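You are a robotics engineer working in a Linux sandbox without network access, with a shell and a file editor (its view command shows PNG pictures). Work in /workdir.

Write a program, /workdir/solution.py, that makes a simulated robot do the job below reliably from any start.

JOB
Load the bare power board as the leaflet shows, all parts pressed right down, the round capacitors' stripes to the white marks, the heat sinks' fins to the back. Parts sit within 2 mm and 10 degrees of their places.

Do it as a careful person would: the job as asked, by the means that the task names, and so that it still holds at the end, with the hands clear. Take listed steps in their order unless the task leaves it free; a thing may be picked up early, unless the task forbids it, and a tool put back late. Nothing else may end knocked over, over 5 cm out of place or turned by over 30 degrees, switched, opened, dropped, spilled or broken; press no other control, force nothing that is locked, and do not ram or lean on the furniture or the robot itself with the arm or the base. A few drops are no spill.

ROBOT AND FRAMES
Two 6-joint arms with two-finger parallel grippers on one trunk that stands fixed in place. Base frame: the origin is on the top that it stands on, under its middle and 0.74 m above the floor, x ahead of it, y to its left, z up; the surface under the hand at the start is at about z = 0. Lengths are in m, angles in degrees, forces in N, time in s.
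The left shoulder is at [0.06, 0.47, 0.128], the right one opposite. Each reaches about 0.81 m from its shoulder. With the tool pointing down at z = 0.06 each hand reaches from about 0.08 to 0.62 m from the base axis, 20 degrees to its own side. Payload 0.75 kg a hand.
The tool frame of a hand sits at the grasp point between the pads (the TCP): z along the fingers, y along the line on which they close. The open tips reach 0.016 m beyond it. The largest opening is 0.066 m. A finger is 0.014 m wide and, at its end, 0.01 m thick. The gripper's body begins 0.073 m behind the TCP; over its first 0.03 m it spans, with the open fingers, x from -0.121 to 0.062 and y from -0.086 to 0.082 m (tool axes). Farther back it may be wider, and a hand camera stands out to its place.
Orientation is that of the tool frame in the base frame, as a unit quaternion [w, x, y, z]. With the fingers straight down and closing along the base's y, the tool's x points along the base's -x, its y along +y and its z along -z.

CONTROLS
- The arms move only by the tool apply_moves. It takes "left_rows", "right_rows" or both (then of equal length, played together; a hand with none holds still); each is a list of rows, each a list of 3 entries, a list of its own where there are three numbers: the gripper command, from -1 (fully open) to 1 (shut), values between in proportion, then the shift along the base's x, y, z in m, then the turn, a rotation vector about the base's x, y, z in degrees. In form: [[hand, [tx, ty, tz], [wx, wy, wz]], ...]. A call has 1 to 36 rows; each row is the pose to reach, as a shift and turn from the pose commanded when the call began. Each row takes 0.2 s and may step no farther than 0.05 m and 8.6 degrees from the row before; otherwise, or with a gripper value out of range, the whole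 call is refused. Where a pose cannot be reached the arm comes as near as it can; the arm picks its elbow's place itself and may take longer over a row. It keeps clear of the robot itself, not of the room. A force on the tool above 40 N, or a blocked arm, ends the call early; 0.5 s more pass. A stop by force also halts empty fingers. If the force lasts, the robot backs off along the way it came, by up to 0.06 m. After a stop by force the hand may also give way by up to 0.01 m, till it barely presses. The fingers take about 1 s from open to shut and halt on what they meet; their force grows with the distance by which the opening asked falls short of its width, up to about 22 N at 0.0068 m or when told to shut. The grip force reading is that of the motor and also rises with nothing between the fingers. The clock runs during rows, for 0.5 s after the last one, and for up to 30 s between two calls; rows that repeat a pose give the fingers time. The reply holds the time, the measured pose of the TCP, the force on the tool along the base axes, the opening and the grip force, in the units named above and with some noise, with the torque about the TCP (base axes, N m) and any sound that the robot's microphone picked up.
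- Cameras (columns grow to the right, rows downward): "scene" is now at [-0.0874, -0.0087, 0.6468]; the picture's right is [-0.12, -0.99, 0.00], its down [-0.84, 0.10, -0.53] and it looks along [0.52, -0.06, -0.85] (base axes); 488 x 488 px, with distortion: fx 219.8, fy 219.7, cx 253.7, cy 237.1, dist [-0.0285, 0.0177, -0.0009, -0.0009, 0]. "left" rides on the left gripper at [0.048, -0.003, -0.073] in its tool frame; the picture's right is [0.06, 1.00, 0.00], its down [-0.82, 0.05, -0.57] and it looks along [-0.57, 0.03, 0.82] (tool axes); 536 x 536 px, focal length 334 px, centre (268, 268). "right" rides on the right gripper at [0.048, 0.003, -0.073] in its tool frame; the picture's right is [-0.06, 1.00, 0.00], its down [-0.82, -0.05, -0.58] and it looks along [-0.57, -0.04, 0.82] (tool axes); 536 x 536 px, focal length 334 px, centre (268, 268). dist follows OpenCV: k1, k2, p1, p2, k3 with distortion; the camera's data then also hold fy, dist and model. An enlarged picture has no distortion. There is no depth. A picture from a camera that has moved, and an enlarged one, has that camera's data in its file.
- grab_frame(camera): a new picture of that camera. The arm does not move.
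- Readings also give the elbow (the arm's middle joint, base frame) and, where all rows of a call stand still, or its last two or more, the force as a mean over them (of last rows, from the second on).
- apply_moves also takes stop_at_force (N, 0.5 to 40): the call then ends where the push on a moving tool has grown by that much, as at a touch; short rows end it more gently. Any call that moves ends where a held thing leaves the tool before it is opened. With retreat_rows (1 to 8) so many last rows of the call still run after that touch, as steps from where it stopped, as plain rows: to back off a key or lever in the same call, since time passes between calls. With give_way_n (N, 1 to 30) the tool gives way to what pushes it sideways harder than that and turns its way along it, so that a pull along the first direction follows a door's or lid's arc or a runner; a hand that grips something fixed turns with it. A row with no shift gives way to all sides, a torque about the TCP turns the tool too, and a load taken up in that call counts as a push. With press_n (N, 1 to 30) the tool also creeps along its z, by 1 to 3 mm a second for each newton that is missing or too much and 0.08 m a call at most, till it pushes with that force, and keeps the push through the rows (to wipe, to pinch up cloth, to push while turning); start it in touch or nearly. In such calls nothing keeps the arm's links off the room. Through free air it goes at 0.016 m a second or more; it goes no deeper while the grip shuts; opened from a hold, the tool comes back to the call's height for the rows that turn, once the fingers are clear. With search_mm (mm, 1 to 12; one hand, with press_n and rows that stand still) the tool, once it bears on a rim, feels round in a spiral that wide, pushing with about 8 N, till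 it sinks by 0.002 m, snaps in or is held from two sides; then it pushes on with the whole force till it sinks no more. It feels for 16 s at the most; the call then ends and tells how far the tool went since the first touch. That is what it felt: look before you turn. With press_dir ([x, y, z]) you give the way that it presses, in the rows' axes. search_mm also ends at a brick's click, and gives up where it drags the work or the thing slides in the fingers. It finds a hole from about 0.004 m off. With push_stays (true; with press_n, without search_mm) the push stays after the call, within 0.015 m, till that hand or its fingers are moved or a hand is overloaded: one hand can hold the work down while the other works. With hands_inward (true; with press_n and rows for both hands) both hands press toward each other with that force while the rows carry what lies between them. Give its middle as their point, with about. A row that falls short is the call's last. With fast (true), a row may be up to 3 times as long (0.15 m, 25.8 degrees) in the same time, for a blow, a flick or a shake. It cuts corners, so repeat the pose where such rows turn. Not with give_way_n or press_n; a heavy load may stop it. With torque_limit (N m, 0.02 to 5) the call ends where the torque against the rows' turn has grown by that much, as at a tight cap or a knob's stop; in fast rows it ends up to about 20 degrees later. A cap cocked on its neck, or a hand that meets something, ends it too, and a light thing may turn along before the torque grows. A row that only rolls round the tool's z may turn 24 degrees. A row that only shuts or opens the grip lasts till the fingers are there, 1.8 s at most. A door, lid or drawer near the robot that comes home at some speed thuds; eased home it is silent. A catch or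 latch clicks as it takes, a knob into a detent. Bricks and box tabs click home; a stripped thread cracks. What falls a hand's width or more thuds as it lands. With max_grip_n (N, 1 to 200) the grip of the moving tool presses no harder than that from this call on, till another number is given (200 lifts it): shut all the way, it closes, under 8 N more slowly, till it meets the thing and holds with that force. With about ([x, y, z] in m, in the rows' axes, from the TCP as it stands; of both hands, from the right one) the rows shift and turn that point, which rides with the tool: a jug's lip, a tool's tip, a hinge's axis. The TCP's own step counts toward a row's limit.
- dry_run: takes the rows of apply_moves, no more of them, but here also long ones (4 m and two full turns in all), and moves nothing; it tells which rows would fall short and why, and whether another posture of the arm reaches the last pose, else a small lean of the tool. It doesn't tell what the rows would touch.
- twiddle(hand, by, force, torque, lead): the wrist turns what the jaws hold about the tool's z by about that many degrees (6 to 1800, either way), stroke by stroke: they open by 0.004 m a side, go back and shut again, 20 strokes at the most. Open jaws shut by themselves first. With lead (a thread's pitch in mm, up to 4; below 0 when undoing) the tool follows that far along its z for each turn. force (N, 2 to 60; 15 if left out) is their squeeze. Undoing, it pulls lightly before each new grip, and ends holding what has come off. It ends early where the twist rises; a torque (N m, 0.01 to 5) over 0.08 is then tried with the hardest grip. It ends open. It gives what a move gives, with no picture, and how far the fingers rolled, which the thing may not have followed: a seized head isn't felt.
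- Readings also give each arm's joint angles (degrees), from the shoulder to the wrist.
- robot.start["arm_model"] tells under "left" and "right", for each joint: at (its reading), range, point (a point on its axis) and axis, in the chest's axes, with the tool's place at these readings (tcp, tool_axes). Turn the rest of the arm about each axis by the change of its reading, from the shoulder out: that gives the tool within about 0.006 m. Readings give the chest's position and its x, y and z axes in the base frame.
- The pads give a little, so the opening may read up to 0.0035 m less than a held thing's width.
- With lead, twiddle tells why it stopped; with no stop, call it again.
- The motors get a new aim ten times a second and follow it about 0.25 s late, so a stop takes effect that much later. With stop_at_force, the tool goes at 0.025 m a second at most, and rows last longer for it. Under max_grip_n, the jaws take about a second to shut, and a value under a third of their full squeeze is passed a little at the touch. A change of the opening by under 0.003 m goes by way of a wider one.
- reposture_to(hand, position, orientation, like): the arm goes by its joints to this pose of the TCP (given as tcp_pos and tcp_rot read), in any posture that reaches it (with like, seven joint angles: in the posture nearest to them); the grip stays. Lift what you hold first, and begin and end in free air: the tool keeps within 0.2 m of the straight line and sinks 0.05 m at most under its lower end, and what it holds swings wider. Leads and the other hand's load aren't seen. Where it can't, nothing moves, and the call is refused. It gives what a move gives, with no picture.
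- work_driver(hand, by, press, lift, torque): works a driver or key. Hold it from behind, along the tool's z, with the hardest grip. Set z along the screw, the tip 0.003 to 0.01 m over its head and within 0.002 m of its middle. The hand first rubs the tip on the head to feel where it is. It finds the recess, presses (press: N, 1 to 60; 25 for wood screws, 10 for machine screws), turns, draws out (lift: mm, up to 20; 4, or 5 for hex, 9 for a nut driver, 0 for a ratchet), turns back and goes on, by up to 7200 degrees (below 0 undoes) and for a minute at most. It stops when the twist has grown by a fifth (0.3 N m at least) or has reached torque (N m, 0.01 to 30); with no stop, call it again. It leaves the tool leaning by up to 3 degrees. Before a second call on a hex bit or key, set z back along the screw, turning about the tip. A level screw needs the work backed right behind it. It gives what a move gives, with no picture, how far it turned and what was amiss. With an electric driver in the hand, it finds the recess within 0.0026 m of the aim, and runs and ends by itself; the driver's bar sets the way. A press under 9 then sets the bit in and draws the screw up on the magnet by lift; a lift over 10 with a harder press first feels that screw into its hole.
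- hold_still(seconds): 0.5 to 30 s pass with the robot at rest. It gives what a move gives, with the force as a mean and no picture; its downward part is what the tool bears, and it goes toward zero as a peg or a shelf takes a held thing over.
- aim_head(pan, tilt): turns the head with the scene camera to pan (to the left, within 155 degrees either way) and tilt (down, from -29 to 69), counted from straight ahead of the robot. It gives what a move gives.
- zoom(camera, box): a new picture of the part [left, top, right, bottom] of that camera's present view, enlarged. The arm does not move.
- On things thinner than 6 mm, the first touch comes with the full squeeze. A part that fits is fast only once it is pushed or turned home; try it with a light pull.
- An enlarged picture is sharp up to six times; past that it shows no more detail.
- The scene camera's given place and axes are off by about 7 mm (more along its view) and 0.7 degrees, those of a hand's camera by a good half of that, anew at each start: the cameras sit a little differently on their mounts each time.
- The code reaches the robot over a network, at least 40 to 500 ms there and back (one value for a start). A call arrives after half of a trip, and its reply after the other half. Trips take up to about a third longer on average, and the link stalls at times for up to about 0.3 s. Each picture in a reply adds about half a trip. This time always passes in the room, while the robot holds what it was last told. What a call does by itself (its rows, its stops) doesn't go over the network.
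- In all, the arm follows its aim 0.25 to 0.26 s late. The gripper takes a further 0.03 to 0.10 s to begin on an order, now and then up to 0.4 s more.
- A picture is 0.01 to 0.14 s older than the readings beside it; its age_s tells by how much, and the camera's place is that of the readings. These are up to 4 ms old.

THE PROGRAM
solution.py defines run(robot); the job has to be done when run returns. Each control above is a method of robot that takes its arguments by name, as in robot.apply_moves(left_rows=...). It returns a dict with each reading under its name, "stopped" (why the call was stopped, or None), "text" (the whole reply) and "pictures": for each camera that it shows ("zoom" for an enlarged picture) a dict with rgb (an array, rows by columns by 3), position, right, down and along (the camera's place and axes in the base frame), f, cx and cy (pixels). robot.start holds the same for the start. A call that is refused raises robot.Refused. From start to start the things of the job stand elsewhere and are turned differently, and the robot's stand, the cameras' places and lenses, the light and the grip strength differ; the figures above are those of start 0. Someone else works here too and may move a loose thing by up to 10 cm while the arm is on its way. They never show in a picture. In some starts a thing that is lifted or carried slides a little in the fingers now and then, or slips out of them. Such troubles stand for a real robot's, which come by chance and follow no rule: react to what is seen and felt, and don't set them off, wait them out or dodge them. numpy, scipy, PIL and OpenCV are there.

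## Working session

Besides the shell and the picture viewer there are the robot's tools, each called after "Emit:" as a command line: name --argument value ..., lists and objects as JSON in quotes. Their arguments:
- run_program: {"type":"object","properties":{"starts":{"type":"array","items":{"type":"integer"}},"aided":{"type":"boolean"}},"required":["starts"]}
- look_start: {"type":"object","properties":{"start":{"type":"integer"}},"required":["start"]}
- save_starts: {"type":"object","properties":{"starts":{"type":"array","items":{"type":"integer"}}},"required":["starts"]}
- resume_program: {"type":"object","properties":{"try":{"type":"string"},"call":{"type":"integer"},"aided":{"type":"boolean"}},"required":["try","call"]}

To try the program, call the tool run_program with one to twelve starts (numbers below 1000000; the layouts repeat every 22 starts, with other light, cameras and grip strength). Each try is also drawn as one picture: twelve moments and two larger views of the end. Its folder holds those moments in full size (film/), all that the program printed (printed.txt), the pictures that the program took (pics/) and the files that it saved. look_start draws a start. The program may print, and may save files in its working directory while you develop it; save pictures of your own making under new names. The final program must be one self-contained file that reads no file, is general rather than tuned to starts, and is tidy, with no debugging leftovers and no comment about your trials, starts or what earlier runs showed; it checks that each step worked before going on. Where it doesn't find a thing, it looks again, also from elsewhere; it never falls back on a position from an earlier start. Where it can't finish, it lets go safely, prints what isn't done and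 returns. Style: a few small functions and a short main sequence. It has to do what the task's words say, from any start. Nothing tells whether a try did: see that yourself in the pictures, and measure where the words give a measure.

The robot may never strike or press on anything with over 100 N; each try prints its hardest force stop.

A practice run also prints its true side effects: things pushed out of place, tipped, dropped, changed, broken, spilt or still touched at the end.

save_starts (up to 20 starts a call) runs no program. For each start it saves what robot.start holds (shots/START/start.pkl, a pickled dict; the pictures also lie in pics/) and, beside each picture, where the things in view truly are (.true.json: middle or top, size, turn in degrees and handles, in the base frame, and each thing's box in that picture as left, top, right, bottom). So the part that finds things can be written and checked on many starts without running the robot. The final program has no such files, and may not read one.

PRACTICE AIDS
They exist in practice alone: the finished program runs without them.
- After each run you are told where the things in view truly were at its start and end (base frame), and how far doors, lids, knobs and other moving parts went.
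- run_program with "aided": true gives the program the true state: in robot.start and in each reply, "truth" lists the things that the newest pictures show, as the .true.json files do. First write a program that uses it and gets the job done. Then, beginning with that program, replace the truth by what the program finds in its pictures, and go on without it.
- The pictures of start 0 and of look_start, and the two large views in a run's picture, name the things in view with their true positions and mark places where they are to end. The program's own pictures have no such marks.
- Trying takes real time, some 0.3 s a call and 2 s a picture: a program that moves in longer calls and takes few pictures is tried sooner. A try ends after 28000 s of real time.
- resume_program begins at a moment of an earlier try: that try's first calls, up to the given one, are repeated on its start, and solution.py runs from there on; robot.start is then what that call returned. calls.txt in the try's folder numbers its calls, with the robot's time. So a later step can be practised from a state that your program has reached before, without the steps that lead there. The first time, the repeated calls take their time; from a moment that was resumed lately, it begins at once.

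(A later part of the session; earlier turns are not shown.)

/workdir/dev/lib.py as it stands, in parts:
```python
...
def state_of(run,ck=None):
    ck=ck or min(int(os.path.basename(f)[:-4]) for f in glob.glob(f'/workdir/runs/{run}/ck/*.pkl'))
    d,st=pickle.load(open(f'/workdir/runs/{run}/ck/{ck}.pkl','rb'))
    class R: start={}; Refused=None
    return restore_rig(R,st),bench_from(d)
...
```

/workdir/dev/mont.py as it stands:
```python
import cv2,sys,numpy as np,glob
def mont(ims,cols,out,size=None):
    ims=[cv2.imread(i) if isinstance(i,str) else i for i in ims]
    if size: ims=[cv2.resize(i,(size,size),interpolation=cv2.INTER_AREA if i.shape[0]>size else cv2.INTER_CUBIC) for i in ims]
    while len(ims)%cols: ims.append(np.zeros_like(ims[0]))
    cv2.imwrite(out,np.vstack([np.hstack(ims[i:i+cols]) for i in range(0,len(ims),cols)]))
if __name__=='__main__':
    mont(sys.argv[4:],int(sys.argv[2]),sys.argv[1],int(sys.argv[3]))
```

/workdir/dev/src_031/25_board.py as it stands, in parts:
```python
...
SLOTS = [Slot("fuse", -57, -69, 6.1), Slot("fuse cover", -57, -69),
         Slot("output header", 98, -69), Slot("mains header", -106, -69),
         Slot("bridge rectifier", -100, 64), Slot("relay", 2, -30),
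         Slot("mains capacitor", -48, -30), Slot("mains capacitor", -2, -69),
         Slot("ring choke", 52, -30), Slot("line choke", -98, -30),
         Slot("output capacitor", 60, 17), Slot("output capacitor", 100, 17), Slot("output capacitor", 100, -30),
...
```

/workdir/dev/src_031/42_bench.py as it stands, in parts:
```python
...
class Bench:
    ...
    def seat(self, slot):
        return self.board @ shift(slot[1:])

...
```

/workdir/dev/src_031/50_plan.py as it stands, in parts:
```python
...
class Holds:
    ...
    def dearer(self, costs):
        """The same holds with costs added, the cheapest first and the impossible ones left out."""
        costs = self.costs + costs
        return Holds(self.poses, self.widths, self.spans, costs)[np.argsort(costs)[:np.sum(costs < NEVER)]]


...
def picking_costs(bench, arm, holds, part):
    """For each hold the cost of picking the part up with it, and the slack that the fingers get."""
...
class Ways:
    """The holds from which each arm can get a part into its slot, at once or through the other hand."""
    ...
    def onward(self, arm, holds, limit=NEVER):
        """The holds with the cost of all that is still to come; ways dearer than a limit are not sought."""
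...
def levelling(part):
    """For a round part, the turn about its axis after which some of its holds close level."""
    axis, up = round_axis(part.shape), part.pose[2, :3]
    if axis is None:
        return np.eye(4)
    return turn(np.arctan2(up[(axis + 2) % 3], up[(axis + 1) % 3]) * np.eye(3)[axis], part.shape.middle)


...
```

```bash
cd /workdir/dev; sed -n '/^155 494 checkpoint/,$p' ../runs/031_start167/log.txt | grep -v " spot \|overview" | head -70 | cut -c1-170; grep -h "touched" -A1 -B1 ../runs/03[01]_*/log.txt | grep -v "^--" | cut -c1-110 | awk '{printf "%s | ", $0; if (NR%3==0) print ""}' | cut -c1-240
```

```text
155 494 checkpoint ==== filled 0 loose 22 cpu 339 rss 220 wall 04:29
159 500 first fuse -3 0.20 at (434.4 178.5 7.0) moved (0.1 11.2 -2.5) (-50.4 102.4 -23.4)
187 544 first fuse 4 0.47 at (221.2 110.5 29.1) moved (10.2 -10.6 -11.3) (-90.8 46.1 28.0)
189 552 first fuse 2 0.43 at (316.0 -12.3 50.0) moved (-8.1 7.3 2.9) (-75.8 27.0 20.8)
191 555 first fuse 2 0.52 at (268.9 -29.9 33.6) moved (-10.1 -9.5 -13.2) (-98.0 -21.2 24.0)
193 560 first fuse 8 0.61 at (362.3 169.7 44.2) moved (-12.0 0.3 -6.3) (93.1 -126.7 23.6)
195 564 examine fuse 3 0.50 at (361.2 163.6 44.7) moved (-1.1 -6.0 0.6) (30.5 -23.9 -2.9)
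200 574 first fuse 42 0.86 at (468.3 106.6 9.9) moved (0.4 -0.8 0.1) (26.0 -110.0 -138.5)
202 580 examine fuse 68 0.74 at (469.0 107.1 7.4) moved (0.7 0.4 -2.5) (-124.8 -108.4 57.3)
202 580 room fuse (469.0 107.1 7.4)(21.4 -103.1 -92.0)
204 593 again fuse 34 0.73 at (469.1 107.2 7.4) moved (0.0 0.2 -0.0) (0.0 0.1 0.2)
208 598 reached (0.9 0.2 -0.9) (3.4 -3.8 2.7)
209 598 touched (0.7 0.1 0.1) (-4.6 4.3 8.5)
210 600 pinch fuse 5.10 6.30 (-0.5 -0.8 1.0)(0.1 -0.1 0.1)
212 601 inspect fuse 20 0.69 at (7.2 0.2 20.3) moved (-0.2 0.2 1.6) (-0.3 -2.0 0.5)
219 622 first fuse 29 0.68 at (242.8 -202.5 18.9) moved (1.3 1.4 -1.2) (-4.1 -169.9 9.2)
221 627 examine fuse 53 0.65 at (243.1 -201.6 17.5) moved (0.3 0.8 -1.4) (4.3 174.9 -11.6)
221 627 room fuse (243.1 -201.6 17.5)(68.8 69.2 67.5)
223 639 again fuse 37 0.77 at (243.0 -201.3 17.5) moved (-0.1 0.3 0.1) (-0.3 0.0 0.6)
225 642 reached (-0.4 -0.6 -0.0) (0.6 -0.1 7.2)
226 643 touched (0.6 0.5 -0.9) (-2.0 -4.3 17.4)
227 644 pinch fuse 5.20 6.30 (0.9 0.6 -0.9)(0.0 0.0 -0.0)
229 646 inspect fuse 26 0.78 at (-0.5 0.1 12.6) moved (-1.5 0.1 -0.8) (-0.0 2.1 -0.3)
235 657 first fuse 39 0.80 at (169.8 -53.9 10.6) moved (0.5 -1.0 -1.1) (-43.1 -36.1 2.4)
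237 663 examine fuse 68 0.71 at (169.4 -54.3 10.8) moved (-0.4 -0.4 0.3) (0.4 -7.4 0.6)
237 663 room fuse (169.4 -54.3 10.8)(84.8 35.6 35.4)
239 672 again fuse 34 0.74 at (169.6 -54.3 10.9) moved (0.2 -0.0 0.0) (-0.1 0.1 0.0)
243 676 reached (0.0 -0.7 -0.2) (0.5 0.4 2.8)
244 677 touched (0.2 -0.4 -2.1) (1.0 1.3 9.8)
245 679 pinch fuse 5.50 6.30 (-0.4 0.5 -2.0)(-0.2 -0.2 0.3)
247 680 inspect fuse 38 0.80 at (-1.2 0.1 12.8) moved (-0.7 0.1 0.5) (-0.1 2.7 0.0)
no way was found to use the fuse; trying again
251 688 checkpoint ==== filled 0 loose 23 cpu 420 rss 221 wall 04:36
253 691 first fuse 40 0.81 at (169.3 -33.7 10.6) moved (0.0 -1.2 -1.7) (-47.6 -40.2 3.1)
255 698 examine fuse 65 0.70 at (168.9 -34.0 11.2) moved (-0.4 -0.3 0.5) (-112.4 117.5 65.0)
255 698 room fuse (168.9 -34.0 11.2)(41.4 -100.7 -100.3)
257 706 again fuse 34 0.74 at (168.8 -34.0 11.2) moved (-0.0 -0.0 -0.0) (-0.1 0.1 -0.0)
259 709 reached (0.6 0.4 -0.7) (-0.4 1.4 2.5)
260 710 touched (-0.5 -0.5 -1.9) (1.3 2.6 7.8)
261 711 pinch fuse 5.20 6.30 (-1.3 -0.6 -1.9)(-0.2 -0.2 0.2)
263 713 inspect fuse 25 0.77 at (-1.7 0.1 12.5) moved (-0.3 0.1 0.1) (-0.0 2.6 -0.2)
269 723 first fuse 41 0.82 at (170.0 -34.7 9.5) moved (1.3 -0.4 -2.3) (92.5 -85.0 124.5)
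271 730 examine fuse 66 0.69 at (169.3 -35.3 10.5) moved (-0.7 -0.6 1.0) (-73.7 81.0 139.5)
271 730 room fuse (169.3 -35.3 10.5)(41.9 -100.7 -100.8)
273 738 again fuse 36 0.76 at (169.3 -35.3 10.5) moved (-0.0 0.0 -0.0) (-0.2 0.2 0.1)
276 742 reached (0.4 -0.5 0.0) (1.4 2.7 -4.4)
277 742 touched (0.2 0.2 -1.3) (0.6 -0.2 8.6)
278 743 pinch fuse 5.40 6.30 (-0.6 -0.1 -1.5)(-0.2 -0.3 0.2)
280 745 inspect fuse 27 0.80 at (-0.8 0.1 12.6) moved (-0.1 0.1 -0.1) (-0.0 3.6 0.1)
286 755 first fuse 40 0.81 at (169.4 -14.2 9.7) moved (0.5 -0.5 -3.0) (86.4 -78.6 132.5)
288 762 examine fuse 66 0.71 at (168.8 -14.8 11.0) moved (-0.6 -0.6 1.3) (1.7 -3.9 0.5)
288 762 room fuse (168.8 -14.8 11.0)(84.6 36.0 35.0)
290 770 again fuse 34 0.75 at (168.7 -14.6 11.0) moved (-0.1 0.2 0.0) (-0.1 0.1 -0.1)
292 773 reached (0.2 -0.6 -0.7) (0.4 0.2 4.1)
293 774 touched (0.2 -1.3 -2.0) (0.2 2.2 8.1)
294 775 pinch fuse 5.20 6.30 (-1.7 1.1 -1.7)(-0.1 -0.1 -0.0)
296 777 inspect fuse 26 0.78 at (-1.8 0.1 12.4) moved (-0.1 0.1 -0.1) (-0.0 2.7 -0.0)
no way was found to use the fuse; trying again
300 785 checkpoint ==== filled 0 loose 23 cpu 445 rss 221 wall 04:39
303 793 first fuse 40 0.81 at (170.3 -15.2 10.4) moved (0.3 -0.8 -2.2) (119.3 126.7 -8.3)
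305 798 examine fuse 71 0.75 at (170.0 -15.5 10.4) moved (-0.3 -0.3 -0.1) (-59.9 -69.5 2.4)
305 798 room fuse (170.0 -15.5 10.4)(84.8 35.5 35.2)
307 804 again fuse 34 0.74 at (170.0 -15.2 10.4) moved (0.1 0.2 0.1) (-0.1 0.1 -0.0)
309 807 reached (0.9 0.0 -0.6) (-0.2 1.1 3.8)
310 808 touched (-0.6 -0.5 -1.4) (0.0 1.1 9.8)
311 809 pinch fuse 5.30 6.30 (-1.6 0.4 -0.8)(-0.2 -0.5 0.1)
313 811 inspect fuse 25 0.77 at (-1.8 0.1 12.7) moved (-0.0 0.1 -0.8) (-0.0 2.1 -0.2)
319 820 first fuse 40 0.81 at (169.9 -16.0 10.8) moved (0.0 -2.5 -1.9) (-32.8 -24.6 1.8)
321 827 examine fuse 67 0.71 at (169.6 -16.4 10.9) moved (-0.3 -0.3 0.2) (98.4 94.2 -8.0)
321 827 room fuse (169.6 -16.4 10.9)(84.7 35.6 34.9)
119 425 reached (-0.0 1.0 -0.7) (-5.4 5.0 1.4) | 120 426 touched (0.9 -1.9 -0.3) (3.4 -3.1 9.4) | 121 427 pinch fuse 28.80 6.30 (-1.8 -0.2 -1.0)(0.1 -0.4 0.1) | 
136 465 reached (-0.7 -0.8 -0.4) (0.1 -2.5 7.0) | 137 466 touched (-0.7 -0.8 -0.4) (-1.4 4.5 8.8) | 138 467 pinch fuse 5.20 6.30 (0.8 1.8 -0.3)(-0.2 0.1 -0.1) | 
122 402 reached (0.2 0.5 -1.4) (-3.2 -2.1 13.8) | 123 402 touched (-0.4 0.4 0.6) (-2.4 -2.5 19.4) | 124 404 pinch fuse 5.20 6.30 (0.4 -0.9 0.8)(0.1 0.4 -0.1) | 
141 443 reached (0.6 0.6 -1.3) (-3.9 -4.7 8.1) | 142 444 touched (0.6 -0.6 0.3) (-1.6 -1.1 17.7) | 143 445 pinch fuse 5.20 6.30 (-0.4 -0.5 0.5)(-0.0 -0.2 -0.1) | 
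249 690 reached (-0.3 0.2 -0.1) (1.2 -1.3 7.3) | 250 692 touched (0.5 0.1 -0.8) (2.0 -6.4 16.3) | 251 693 pinch fuse 29.40 6.30 (0.2 0.1 -0.7)(0.1 0.1 0.2) | 
268 745 reached (-0.2 -0.4 0.7) (-1.5 6.4 0.8) | 269 746 touched (0.1 -1.1 -2.9) (-0.7 0.9 7.0) | 270 748 pinch fuse 4.80 6.30 (1.3 -1.1 -2.9)(-0.2 0.2 0.3) | 
153 492 reached (0.4 0.4 -0.7) (0.8 0.0 2.8) | 154 493 touched (0.5 -0.3 -2.4) (0.1 0.5 5.9) | 155 494 pinch fuse 0.00 6.30 (-0.2 -0.7 -1.6)(0.0 0.3 -0.0) | 
208 598 reached (0.9 0.2 -0.9) (3.4 -3.8 2.7) | 209 598 touched (0.7 0.1 0.1) (-4.6 4.3 8.5) | 210 600 pinch fuse 5.10 6.30 (-0.5 -0.8 1.0)(0.1 -0.1 0.1) | 
225 642 reached (-0.4 -0.6 -0.0) (0.6 -0.1 7.2) | 226 643 touched (0.6 0.5 -0.9) (-2.0 -4.3 17.4) | 227 644 pinch fuse 5.20 6.30 (0.9 0.6 -0.9)(0.0 0.0 -0.0) | 
243 676 reached (0.0 -0.7 -0.2) (0.5 0.4 2.8) | 244 677 touched (0.2 -0.4 -2.1) (1.0 1.3 9.8) | 245 679 pinch fuse 5.50 6.30 (-0.4 0.5 -2.0)(-0.2 -0.2 0.3) | 
259 709 reached (0.6 0.4 -0.7) (-0.4 1.4 2.5) | 260 710 touched (-0.5 -0.5 -1.9) (1.3 2.6 7.8) | 261 711 pinch fuse 5.20 6.30 (-1.3 -0.6 -1.9)(-0.2 -0.2 0.2) | 
276 742 reached (0.4 -0.5 0.0) (1.4 2.7 -4.4) | 277 742 touched (0.2 0.2 -1.3) (0.6 -0.2 8.6) | 278 743 pinch fuse 5.40 6.30 (-0.6 -0.1 -1.5)(-0.2 -0.3 0.2) | 
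292 773 reached (0.2 -0.6 -0.7) (0.4 0.2 4.1) | 293 774 touched (0.2 -1.3 -2.0) (0.2 2.2 8.1) | 294 775 pinch fuse 5.20 6.30 (-1.7 1.1 -1.7)(-0.1 -0.1 -0.0) | 
309 807 reached (0.9 0.0 -0.6) (-0.2 1.1 3.8) | 310 808 touched (-0.6 -0.5 -1.4) (0.0 1.1 9.8) | 311 809 pinch fuse 5.30 6.30 (-1.6 0.4 -0.8)(-0.2 -0.5 0.1) | 
328 841 reached (-0.0 -1.0 -0.4) (2.4 5.4 0.1) | 329 842 touched (0.4 -2.0 -1.8) (1.4 2.1 8.2) | 330 843 pinch fuse 4.70 6.30 (-2.2 1.8 -1.7)(-0.5 -0.4 0.1) | 
346 874 reached (-0.0 -0.0 -0.8) (-0.2 1.5 3.1) | 347 875 touched (0.0 -0.4 -1.7) (1.0 1.2 6.0) | 348 876 pinch fuse 5.30 6.30 (-0.7 0.2 -1.0)(-0.1 -0.2 -0.0) | 
365 909 reached (-0.1 -0.1 -0.1) (0.4 -0.8 -2.2) | 366 910 touched (0.1 0.5 -1.9) (0.4 1.7 9.2) | 367 911 pinch fuse 5.20 6.30 (0.2 -0.2 -1.8)(0.1 0.2 -0.1) | 
381 939 reached (0.6 -0.9 0.3) (0.0 1.5 8.6) | 382 940 touched (0.2 -1.0 -1.1) (0.3 -1.5 11.5) | 383 942 pinch fuse 5.10 6.30 (-1.3 0.1 -1.0)(-0.2 -0.1 0.3) | 
397 971 reached (0.6 -0.5 -0.1) (0.3 0.9 2.4) | 398 972 touched (0.1 -1.1 -1.3) (1.0 1.6 12.0) | 399 973 pinch fuse 5.20 6.30 (-1.2 0.8 -1.1)(-0.2 -0.3 -0.0) | 
414 1004 reached (0.5 -0.4 0.4) (0.7 -0.7 1.1) | 415 1005 touched (-0.2 -0.7 -1.8) (0.4 -0.1 7.7) | 416 1006 pinch fuse 5.00 6.30 (-2.0 0.2 -1.9)(-0.3 -0.5 0.3) | 
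431 1036 reached (-0.9 0.4 -0.4) (-1.6 -7.5 0.5) | 432 1037 touched (0.4 1.0 -1.8) (0.8 2.5 11.9) | 433 1038 pinch fuse 5.20 6.30 (0.8 -0.2 -1.8)(0.1 0.3 -0.1) | 
447 1067 reached (-0.6 0.0 -0.2) (0.9 1.1 3.6) | 448 1068 touched (0.3 0.5 -1.7) (-0.3 -1.2 7.9) | 449 1069 pinch fuse 5.10 6.30 (0.7 -0.3 -1.2)(-0.1 -0.1 0.2) | 
466 1106 reached (0.9 0.2 -0.3) (-1.2 -6.6 0.5) | 467 1107 touched (-0.8 -0.3 -0.7) (0.6 4.0 11.3) | 468 1108 pinch fuse 5.50 6.30 (-1.0 -0.4 0.7)(-0.0 -0.2 0.0) | 
485 1154 reached (0.9 0.4 -0.1) (1.1 10.3 -1.2) | 486 1155 touched (-0.7 -0.3 -0.7) (0.5 0.0 9.7) | 487 1156 pinch fuse 5.20 6.30 (-1.6 -1.3 0.1)(-0.4 -0.2 0.4) | 
502 1197 reached (0.6 0.5 -0.6) (-0.4 0.3 3.6) | 503 1198 touched (-0.9 -0.3 -1.2) (-0.9 -4.2 8.7) | 504 1199 pinch fuse 5.10 6.30 (-0.8 -0.9 -0.8)(0.1 -0.0 0.1) | 
518 1232 reached (0.5 -0.7 -0.4) (-0.4 0.9 3.4) | 519 1233 touched (-0.1 -0.7 -0.8) (-0.1 3.0 12.5) | 520 1234 pinch fuse 5.00 6.30 (-2.0 0.1 -0.3)(-0.2 -0.2 0.4) | 
535 1267 reached (0.5 -0.1 -0.7) (0.5 0.2 2.8) | 536 1268 touched (-0.1 -0.2 -1.0) (1.0 3.4 10.5) | 537 1269 pinch fuse 5.10 6.30 (0.4 -0.1 0.6)(-0.1 -0.1 -0.0) | 
553 1313 reached (-0.0 0.8 -0.3) (0.1 0.6 2.8) | 554 1314 touched (-0.7 0.6 -1.0) (0.3 2.7 10.4) | 555 1315 pinch fuse 5.00 6.30 (-1.4 -3.1 -0.8)(-0.2 0.1 0.4) | 
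571 1349 reached (0.7 0.3 -0.1) (2.3 11.4 -1.4) | 572 1350 touched (-0.3 -0.2 -0.7) (1.6 4.7 10.4) | 573 1351 pinch fuse 5.40 6.30 (-1.4 -0.2 -1.0)(-0.1 -0.1 -0.3) | 
588 1389 reached (-0.3 -0.7 -0.3) (1.1 1.7 2.9) | 589 1390 touched (0.6 -0.3 -0.9) (-3.0 -7.0 6.1) | 590 1391 pinch fuse 5.00 6.30 (1.1 -0.4 1.0)(-0.3 -0.1 0.1) | 
606 1430 reached (-0.1 0.0 -0.9) (0.1 4.3 -0.3) | 607 1430 touched (0.0 0.0 -1.1) (-0.1 0.9 8.1) | 608 1432 pinch fuse 4.80 6.30 (0.3 -1.5 2.0)(-0.0 0.1 0.2) | 
623 1467 reached (0.2 0.5 -0.9) (0.2 0.8 2.9) | 624 1468 touched (-0.5 0.3 -1.2) (0.5 -2.3 5.4) | 625 1469 pinch fuse 5.00 6.30 (-0.1 -0.8 -0.9)(-0.0 0.1 -0.0) | 
640 1501 reached (-0.5 0.7 -0.3) (2.5 7.3 -1.5) | 641 1502 touched (-0.2 1.2 -0.6) (-1.5 -8.8 7.0) | 642 1503 pinch fuse 5.30 6.30 (1.0 -3.1 0.5)(0.1 0.2 0.0) | 
656 1534 reached (0.7 0.6 -0.3) (0.0 -0.3 1.5) | 657 1535 touched (-0.9 0.1 -0.7) (0.3 -0.8 10.2) | 658 1536 pinch fuse 5.00 6.30 (0.0 -1.4 0.0)(0.1 -0.0 0.2) | 
116 394 reached (1.1 -0.2 -0.7) (-1.3 -0.6 15.7) | 117 394 touched (-0.9 -0.1 0.1) (-7.7 1.5 25.3) | 118 396 pinch fuse 5.30 6.30 (-0.3 -0.3 0.1)(0.0 -0.1 0.1) | 
113 394 reached (-0.1 0.2 -0.1) (0.6 0.8 3.0) | 114 395 touched (0.3 0.4 -1.2) (-0.1 -1.9 13.7) | 115 397 pinch fuse 5.10 6.30 (0.3 0.3 -0.7)(-0.2 0.1 0.1) | 
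130 428 reached (-0.3 -0.2 0.1) (3.6 -10.8 -2.2) | 131 429 touched (0.2 -0.7 -0.9) (-1.9 2.9 8.9) | 132 430 pinch fuse 4.80 6.30 (0.7 0.5 0.7)(0.1 -0.0 -0.0) | 
208 649 reached (0.6 -0.7 -2.6) (6.0 -9.2 5.0) | 209 650 touched (1.2 -2.2 1.0) (-0.4 1.4 8.8) | 210 652 pinch fuse 0.00 6.30 (-1.6 -0.6 2.4)(-0.2 -0.3 -1.0) | 
116 396 reached (-0.4 -0.5 -0.9) (0.6 -0.7 3.3) | 117 396 touched (0.5 0.2 -1.4) (-1.7 2.0 8.0) | 118 398 pinch fuse 5.40 6.30 (0.6 -0.3 -1.2)(0.1 0.2 -0.1) | 
144 464 reached (-0.7 0.1 0.3) (1.3 2.6 2.7) | 145 465 touched (0.5 0.8 -3.5) (1.3 1.9 4.9) | 146 467 pinch fuse 5.20 6.30 (1.6 -1.6 -2.6)(0.1 -0.0 0.1) | 
160 494 reached (-0.5 -0.2 0.1) (1.5 1.5 3.8) | 161 495 touched (0.4 0.6 -1.4) (-0.6 -2.9 11.7) | 162 496 pinch fuse 5.10 6.30 (0.7 0.4 -1.3)(-0.0 0.0 0.3) | 
176 533 reached (0.1 -0.9 -0.5) (0.3 -2.0 2.6) | 177 534 touched (0.6 -0.9 -0.7) (-0.7 1.4 10.0) | 178 536 pinch fuse 5.30 6.30 (-0.6 -0.7 -0.7)(-0.1 0.1 -0.3) | 
114 397 reached (0.3 -1.1 0.1) (6.7 6.6 0.2) | 115 398 touched (1.3 -0.4 -1.5) (-2.6 -2.4 7.4) | 116 400 pinch fuse 28.90 6.30 (0.3 0.3 -1.5)(-0.1 0.5 0.6) | 
130 429 reached (-0.5 -0.3 0.3) (0.8 -0.7 2.5) | 131 430 touched (0.1 -0.7 -1.5) (-1.5 1.1 14.2) | 132 431 pinch fuse 5.30 6.30 (1.2 -1.2 -1.5)(-0.0 0.4 0.4) | 
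115 482 reached (-0.0 0.1 -0.5) (0.2 -0.8 3.4) | 116 483 touched (-0.0 0.1 -1.7) (-0.5 0.4 12.6) | 117 484 pinch fuse 5.10 6.30 (0.0 1.7 -1.6)(-0.0 0.1 0.1) | 
116 424 reached (-0.1 -0.5 0.2) (1.5 -0.2 3.4) | 117 425 touched (-0.3 -0.1 -1.2) (0.6 0.1 14.6) | 118 426 pinch fuse 29.00 6.30 (0.5 1.3 -1.0)(0.0 0.3 -0.2) | 
133 459 reached (-0.1 0.4 -0.8) (1.1 -0.9 8.7) | 134 460 touched (0.5 -0.5 0.0) (1.4 -2.3 12.8) | 135 461 pinch fuse 5.20 6.30 (-0.2 0.6 0.3)(0.0 0.1 -0.1) | 
```

```bash
cd /workdir/dev; cat > t30.py <<'E'
from lib import *
rig,b=state_of('031_start167',251)
print(b.board[:3,3], b.seat(SLOTS[0])[:3,3])
for f in (0,1,2):
    t=time.time(); w=Ways(rig,b,SLOTS[0],f)
    print(f,{a.name:(len(w.seating[a]),w.seating[a].costs[:1]) for a in rig.arms},len(w.holds),time.time()-t)
for p in b.loose: print(p.name,p.middle,round(p.score))
part=[p for p in b.loose if p.name=='fuse']; part=max(part,key=score_of)
for a in rig.arms:
    h=w.holds[:]; h.poses=levelling(part)@h.poses
    picks=h.dearer(picking_costs(b,a,h,part)[0]); print(a.name,len(picks),picks.costs[:2], len(w.onward(a,picks)))
E
python3 t30.py
```

```text
[301.57  64.87  37.  ] [232.27 121.51  43.1 ]
0 {'left': (0, array([], dtype=float64)), 'right': (0, array([], dtype=float64))} 2520 3.305450201034546
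1 {'left': (0, array([], dtype=float64)), 'right': (0, array([], dtype=float64))} 2520 1.4104344844818115
2 {'left': (0, array([], dtype=float64)), 'right': (0, array([], dtype=float64))} 2520 1.3631224632263184
ring choke [272.56 -86.43  20.73] 60
line choke [150.56 358.47  15.75] 136
reservoir capacitor [122.71 279.43  12.93] 57
bridge rectifier [241.91 234.85  11.15] 34
mains header [ 78.31 271.59   5.05] 45
mains capacitor [ 108.51 -123.62    6.06] 74
mains capacitor [357.26 -86.05  15.78] 74
output header [ 191.4  -116.72   21.56] 6
output capacitor [ 302.95 -148.52   27.61] 54
relay [206.09 -90.6   17.44] 46
main transformer [440.85 352.8   32.32] 140
fuse cover [329.05 296.92  21.68] 81
output capacitor [300.55 367.66  32.88] 53
output header [474.54 252.15  17.13] 18
heat sink [ 116.3  -241.37   12.41] 121
reservoir capacitor [277.75 543.48  17.69] 81
heat sink [469.82 427.8   16.82] 45
bridge rectifier [131.3  564.16  12.53] 13
standby transformer [ 377.85 -397.9    15.59] 95
output capacitor [ 263.24 -403.13   12.67] 78
output header [ 184.41 -408.06    6.1 ] 46
fuse [214.52 124.13  43.01] 9
fuse [169.23 -32.47  12.35] 99
left 36 [7.2  7.56] 0
right 36 [7.39 7.63] 0
```

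```bash
cd /workdir/dev; grep -n -B4 "line choke has moved" ../runs/031_start174/log.txt | cut -c1-150 | head -50; grep -n -B7 "could not be lined up" ../runs/031_start159/log.txt | cut -c1-150;  grep -n -B4 "not seen from the other" ../runs/031_start172/log.txt | cut -c1-150
```

```text
302-514 1301 first line choke 98 0.75 at (485.0 587.4 10.8) moved (5.5 8.1 -4.3) (-0.6 0.4 0.2)
303-516 1308 examine line choke 226 0.78 at (485.2 588.1 10.0) moved (0.3 0.8 -0.9) (-0.0 0.0 -0.2)
304-516 1308 pick line choke 12.02 left (0.0 1.0 -0.0) (-1.0 0.0 0.0) (-0.0 -0.7 -0.7) (0.0 1.8 20.0)
305-518 1322 again line choke -106 0.05 at (485.5 588.3 9.9) moved (0.2 0.1 -0.0) (0.0 -0.1 -0.0)
306:the line choke has moved; trying again
--
308-521 1328 first line choke 97 0.77 at (485.4 587.6 10.3) moved (0.2 -0.6 0.3) (-88.9 156.0 -7.1)
309-523 1336 examine line choke 196 0.74 at (484.9 588.1 11.0) moved (-0.5 0.6 0.8) (0.2 0.6 -0.1)
310-523 1336 pick line choke 11.50 left (-0.0 -1.0 -0.0) (1.0 -0.0 0.0) (0.0 0.7 -0.7) (-0.0 -1.8 20.0)
311-525 1347 again line choke -104 0.07 at (482.6 586.1 12.5) moved (-2.3 -2.1 1.5) (0.0 0.1 6.0)
312:the line choke has moved; trying again
--
314-528 1353 first line choke 96 0.76 at (485.2 587.6 10.2) moved (0.3 -0.6 -0.8) (-0.3 -0.6 0.0)
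315-530 1361 examine line choke 210 0.77 at (485.0 588.0 10.6) moved (-0.2 0.4 0.5) (0.4 -0.2 0.2)
316-530 1361 pick line choke 14.91 left (0.0 -1.0 -0.0) (1.0 -0.0 0.0) (0.0 0.7 -0.7) (-0.0 -1.8 20.0)
317-532 1372 again line choke -103 0.08 at (488.1 587.9 15.0) moved (3.1 -0.1 4.3) (0.0 0.0 6.0)
318:the line choke has moved; trying again
--
320-536 1382 first line choke 102 0.75 at (485.2 587.8 10.3) moved (0.2 -0.2 -0.4) (0.0 0.2 -0.2)
321-538 1390 examine line choke 196 0.74 at (485.2 587.9 10.4) moved (-0.0 0.1 0.2) (0.1 0.4 0.1)
322-538 1390 pick line choke 12.96 left (-0.0 -1.0 -0.0) (1.0 -0.0 0.0) (0.0 0.7 -0.7) (-0.0 -1.8 20.0)
323-540 1404 again line choke -107 0.07 at (485.7 588.1 10.6) moved (0.5 0.2 0.2) (0.0 0.1 0.0)
324:the line choke has moved; trying again
--
326-543 1411 first line choke 101 0.78 at (485.5 587.7 10.5) moved (0.3 -0.2 0.0) (-0.6 -0.4 -0.0)
327-545 1418 examine line choke 192 0.73 at (485.0 588.1 11.1) moved (-0.4 0.4 0.7) (0.1 1.1 -0.2)
328-545 1418 pick line choke 13.06 left (-0.0 -1.0 -0.0) (1.0 -0.0 0.0) (0.0 0.7 -0.7) (-0.0 -1.8 20.0)
329-547 1429 again line choke -99 0.07 at (489.9 587.9 17.3) moved (4.8 -0.1 6.2) (-0.0 -0.0 6.0)
330:the line choke has moved; trying again
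--
332-550 1435 first line choke 98 0.77 at (485.5 587.4 10.1) moved (0.4 -0.7 -1.0) (-88.5 155.5 -7.1)
333-552 1443 examine line choke 198 0.74 at (484.9 588.1 11.0) moved (-0.5 0.7 0.9) (88.7 -155.6 7.0)
334-552 1443 pick line choke 11.74 left (-0.0 -1.0 -0.0) (1.0 -0.0 0.0) (0.0 0.7 -0.7) (-0.0 -1.8 20.0)
335-554 1454 again line choke -102 0.09 at (485.1 589.7 7.8) moved (0.2 1.6 -3.2) (-0.0 -0.0 -0.0)
336:the line choke has moved; trying again
590-1063 2081 print 204.66 0.83 (0.2 -0.3 -0.1)(0.0 -0.0 -0.0)
591-1064 2081 inspect reservoir capacitor 61 0.78 at (-3.9 0.1 27.8) moved (-0.1 -0.0 0.1) (0.0 0.1 0.4)
592-1064 2081 stripe -82.12
593-1067 2096 print 146.90 0.86 (0.1 -0.0 0.2)(0.0 -0.0 0.0)
594-1068 2096 inspect reservoir capacitor 53 0.73 at (-3.9 0.1 27.8) moved (0.1 0.1 -0.1) (-0.2 0.2 -0.1)
595-1068 2096 other way reservoir capacitor 83 0.83 at (-4.0 0.1 27.9) moved (-0.0 0.1 0.0) (21.0 0.7 -78.9)
596-1068 2096 stripe -21.92
597:the reservoir capacitor could not be lined up; trying again
--
600-1072 2111 inspect reservoir capacitor 54 0.74 at (-3.9 0.1 27.8) moved (0.1 -0.0 -0.1) (0.1 0.1 -0.4)
601-1072 2111 other way reservoir capacitor 67 0.80 at (-3.8 0.1 27.7) moved (0.2 -0.1 -0.2) (5.7 0.3 -21.4)
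602-1072 2111 stripe -68.28
603-1075 2127 print 210.08 0.87 (0.3 0.1 0.2)(0.0 -0.0 0.0)
604-1076 2127 inspect reservoir capacitor 60 0.79 at (-3.9 0.2 27.8) moved (-0.1 0.1 0.1) (-0.0 -0.2 -0.3)
605-1076 2127 other way reservoir capacitor 79 0.83 at (-3.9 0.1 27.7) moved (-0.1 0.0 0.0) (16.6 0.2 -62.8)
606-1076 2127 stripe -24.86
607:the reservoir capacitor could not be lined up; trying again
--
610-1080 2144 inspect reservoir capacitor 51 0.74 at (-3.9 0.1 27.8) moved (-0.0 -0.0 0.1) (0.2 0.1 0.2)
611-1080 2144 other way reservoir capacitor 64 0.81 at (-3.9 0.1 27.8) moved (0.0 -0.0 0.1) (6.8 0.3 -25.1)
612-1080 2144 stripe -63.96
613-1083 2160 print 210.58 0.87 (0.2 0.2 0.2)(0.0 -0.0 0.0)
614-1084 2160 inspect reservoir capacitor 60 0.79 at (-3.9 0.2 27.8) moved (-0.1 0.0 -0.0) (-0.2 -0.2 0.2)
615-1084 2160 other way reservoir capacitor 75 0.81 at (-3.9 0.1 27.7) moved (-0.0 0.0 -0.1) (16.5 0.3 -62.2)
616-1084 2160 stripe -24.91
617:the reservoir capacitor could not be lined up; trying again
262-458 1087 other way bridge rectifier 25 0.63 at (-6.1 -0.2 24.2) moved (-7.0 -0.2 6.4) (-0.1 -20.4 -0.1)
263-458 1087 pass 9.61 (-1.0 0.0 0.0) (-0.0 -0.3 -1.0) (0.0 5.2 13.5)
264-461 1094 inspect bridge rectifier 32 0.67 at (-6.2 -0.2 24.1) moved (-0.1 -0.1 -0.0) (0.4 1.2 0.6)
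265-462 1094 again bridge rectifier -16 0.34 at (342.7 166.2 121.7) moved (-4.4 -0.3 2.3) (0.2 0.1 0.4)
266:the bridge rectifier is not seen from the other hand; trying again
267-462 1094 checkpoint ==== filled 4 loose 24 cpu 439 rss 231 wall 04:41
268-462 1094 pass 9.81 (-1.0 0.0 0.0) (-0.0 -0.3 -1.0) (0.0 5.2 13.5)
269-465 1099 inspect bridge rectifier 32 0.67 at (-6.2 -0.3 24.1) moved (0.0 -0.0 -0.0) (0.5 0.5 0.2)
270-466 1099 again bridge rectifier -18 0.31 at (343.3 166.1 126.1) moved (-4.3 -1.9 2.7) (0.3 -0.1 0.3)
271:the bridge rectifier is not seen from the other hand; trying again
272-466 1099 checkpoint ==== filled 4 loose 24 cpu 441 rss 231 wall 04:41
273-466 1099 pass 9.76 (-1.0 0.0 0.0) (-0.0 -0.3 -1.0) (0.0 5.2 13.5)
274-469 1104 inspect bridge rectifier 31 0.66 at (-6.2 -0.3 24.1) moved (0.0 0.0 -0.0) (0.5 0.2 0.2)
275-470 1104 again bridge rectifier -17 0.31 at (347.7 162.7 126.7) moved (1.4 -6.1 0.2) (0.3 0.1 0.3)
276:the bridge rectifier is not seen from the other hand; trying again
```

```bash
cd /workdir/dev; python3 show.py 400 5 031s174:516-518 031s174:554 031s172:458 031s172:461-462 031s159:1064 031s159:1068 031s159:1072 031s159:1076;  sed -n 337,350p ../runs/031_start174/log.txt | cut -c1-150; sed -n 617,640p ../runs/031_start159/log.txt | cut -c1-150; sed -n 255,262p ../runs/031_start172/log.txt | cut -c1-150;
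```

```text
554 1454 checkpoint ==== filled 9 loose 16 cpu 509 rss 234 wall 04:54
558 1464 first line choke 103 0.75 at (485.3 587.8 10.1) moved (0.3 -0.3 -0.9) (-88.4 155.4 -5.9)
560 1471 examine line choke 213 0.77 at (485.2 587.7 10.4) moved (-0.1 -0.1 0.2) (-0.2 0.1 -0.0)
560 1471 pick line choke 13.47 left (-0.0 1.0 -0.0) (-1.0 0.0 0.0) (-0.0 -1.0 -0.0) (0.0 2.0 24.5)
562 1481 again line choke 114 0.81 at (484.9 587.7 10.3) moved (-0.2 -0.1 -0.0) (-0.1 -0.0 0.1)
565 1487 reached (-0.2 0.5 -0.1) (-0.9 0.2 -3.5)
566 1489 pinch line choke 24.80 26.00 (0.3 -1.8 0.4)(0.4 0.1 0.3)
568 1491 inspect line choke 101 0.81 at (-12.2 -0.6 12.7) moved (-0.6 -0.6 0.3) (0.0 -0.4 0.6)
568 1491 pass 9.72 (-1.0 0.0 0.0) (0.0 1.0 0.3) (0.0 0.6 4.4)
571 1503 inspect line choke 90 0.76 at (-12.2 -0.7 12.7) moved (0.1 -0.0 -0.0) (0.1 0.8 -0.1)
572 1503 again line choke 111 0.82 at (258.9 -241.2 227.8) moved (0.7 0.9 0.8) (0.8 0.2 0.2)
574 1509 reached (-0.5 0.4 0.7) (6.3 0.5 -3.2)
575 1510 pinch line choke 25.10 26.00 (0.2 -0.9 -0.8)(0.0 -0.1 0.1)
578 1514 inspect line choke 87 0.80 at (-8.5 -0.0 11.4) moved (-0.7 -0.0 0.7) (-0.2 0.4 0.2)
the reservoir capacitor could not be lined up; trying again
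1084 2160 checkpoint ==== filled 18 loose 3 cpu 820 rss 233 wall 05:17
1091 2181 first reservoir capacitor -18 0.29 at (438.8 -194.0 36.8) moved (0.2 -3.1 -2.1) (35.8 109.7 -89.6)
1093 2192 overview (450.2 -198.0 13.8) 666
1094 2192 spot reservoir capacitor 96 0.79 at (441.1 -133.7 23.0) moved (0.0 0.0 0.0) (-0.0 -0.0 -0.0)
1096 2199 first reservoir capacitor 96 0.79 at (441.4 -134.2 23.4) moved (1.2 0.4 -1.3) (0.0 0.0 0.0)
1098 2211 examine reservoir capacitor 132 0.76 at (440.7 -134.3 24.4) moved (-0.6 -0.1 1.0) (-0.0 -0.1 0.3)
1098 2211 pick reservoir capacitor 9.83 right (-0.0 -0.0 -1.0) (0.9 0.4 0.0) (0.0 0.0 1.0) (-0.0 -0.0 7.5)
1100 2233 again reservoir capacitor 94 0.82 at (440.5 -134.1 24.4) moved (-0.2 0.2 0.0) (0.5 -0.2 -0.1)
1102 2236 reached (-0.7 0.2 -0.2) (1.1 0.9 3.8)
1103 2237 pinch reservoir capacitor 23.70 24.89 (0.2 -1.1 -0.1)(-0.1 0.1 -0.2)
1105 2238 inspect reservoir capacitor 98 0.85 at (0.5 0.4 20.0) moved (0.3 0.4 0.1) (0.3 0.6 -0.2)
1105 2238 pass 7.20 (0.9 -0.5 0.0) (-0.1 -0.2 -1.0) (-0.7 -1.3 27.5)
1108 2254 inspect reservoir capacitor 85 0.81 at (0.6 0.4 20.1) moved (0.1 0.0 0.1) (-0.1 0.1 -0.1)
1109 2254 again reservoir capacitor 98 0.79 at (339.7 -236.2 166.3) moved (1.0 -1.7 -0.1) (0.6 -0.8 -0.0)
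1115 2261 reached (-0.0 0.6 0.6) (-2.8 6.2 2.2)
1116 2262 pinch reservoir capacitor 23.50 24.89 (0.4 -1.4 -0.9)(0.4 -0.5 0.1)
1119 2265 inspect reservoir capacitor 106 0.84 at (5.4 -0.5 20.2) moved (1.2 -0.5 1.7) (0.2 0.6 0.8)
1121 2277 print 201.34 0.93 (-0.1 -0.3 -0.3)(0.0 -0.0 -0.0)
1122 2277 inspect reservoir capacitor 97 0.83 at (5.4 -0.5 20.3) moved (-0.0 -0.0 0.1) (-0.1 0.1 0.3)
1128 2287 above (-0.4 -0.7 5.8)(-0.1 0.2 -0.0) off 0.8 5.8 F (-0.4 2.0 -3.0) w 23.5
1129 2288 down (-0.6 -0.5 0.9)(-0.1 0.2 -0.2) off 0.8 0.9 F (1.5 -3.0 3.3) w 23.5
1130 2289 heard heard: snap 6
1130 2289 pushed (-0.7 -0.5 -0.6)(-0.1 0.3 -0.1) off 0.9 -0.6 F (0.8 -0.8 6.3) w 23.5
449 1068 first bridge rectifier 58 0.84 at (206.5 44.9 8.0) moved (0.4 -0.4 -3.7) (-1.3 1.2 -0.3)
451 1073 examine bridge rectifier 72 0.75 at (205.3 44.6 10.0) moved (-1.2 -0.3 2.0) (-127.0 -126.0 7.0)
451 1073 pick bridge rectifier 8.85 right (-0.0 -1.0 -0.0) (-1.0 0.0 0.0) (0.0 1.0 0.0) (0.0 -5.0 9.5)
453 1081 again bridge rectifier 51 0.80 at (205.4 44.8 10.1) moved (0.1 0.1 0.0) (-0.1 0.0 -0.1)
455 1084 reached (0.3 -0.8 0.2) (-1.9 -6.5 4.5)
456 1086 pinch bridge rectifier 20.70 22.00 (0.9 1.7 2.8)(-0.3 -0.4 -0.1)
458 1087 inspect bridge rectifier 25 0.63 at (-6.1 -0.2 24.2) moved (-7.0 -0.2 6.4) (-0.1 -20.4 -0.1)
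458 1087 other way bridge rectifier 25 0.63 at (-6.1 -0.2 24.2) moved (-7.0 -0.2 6.4) (-0.1 -20.4 -0.1)
```

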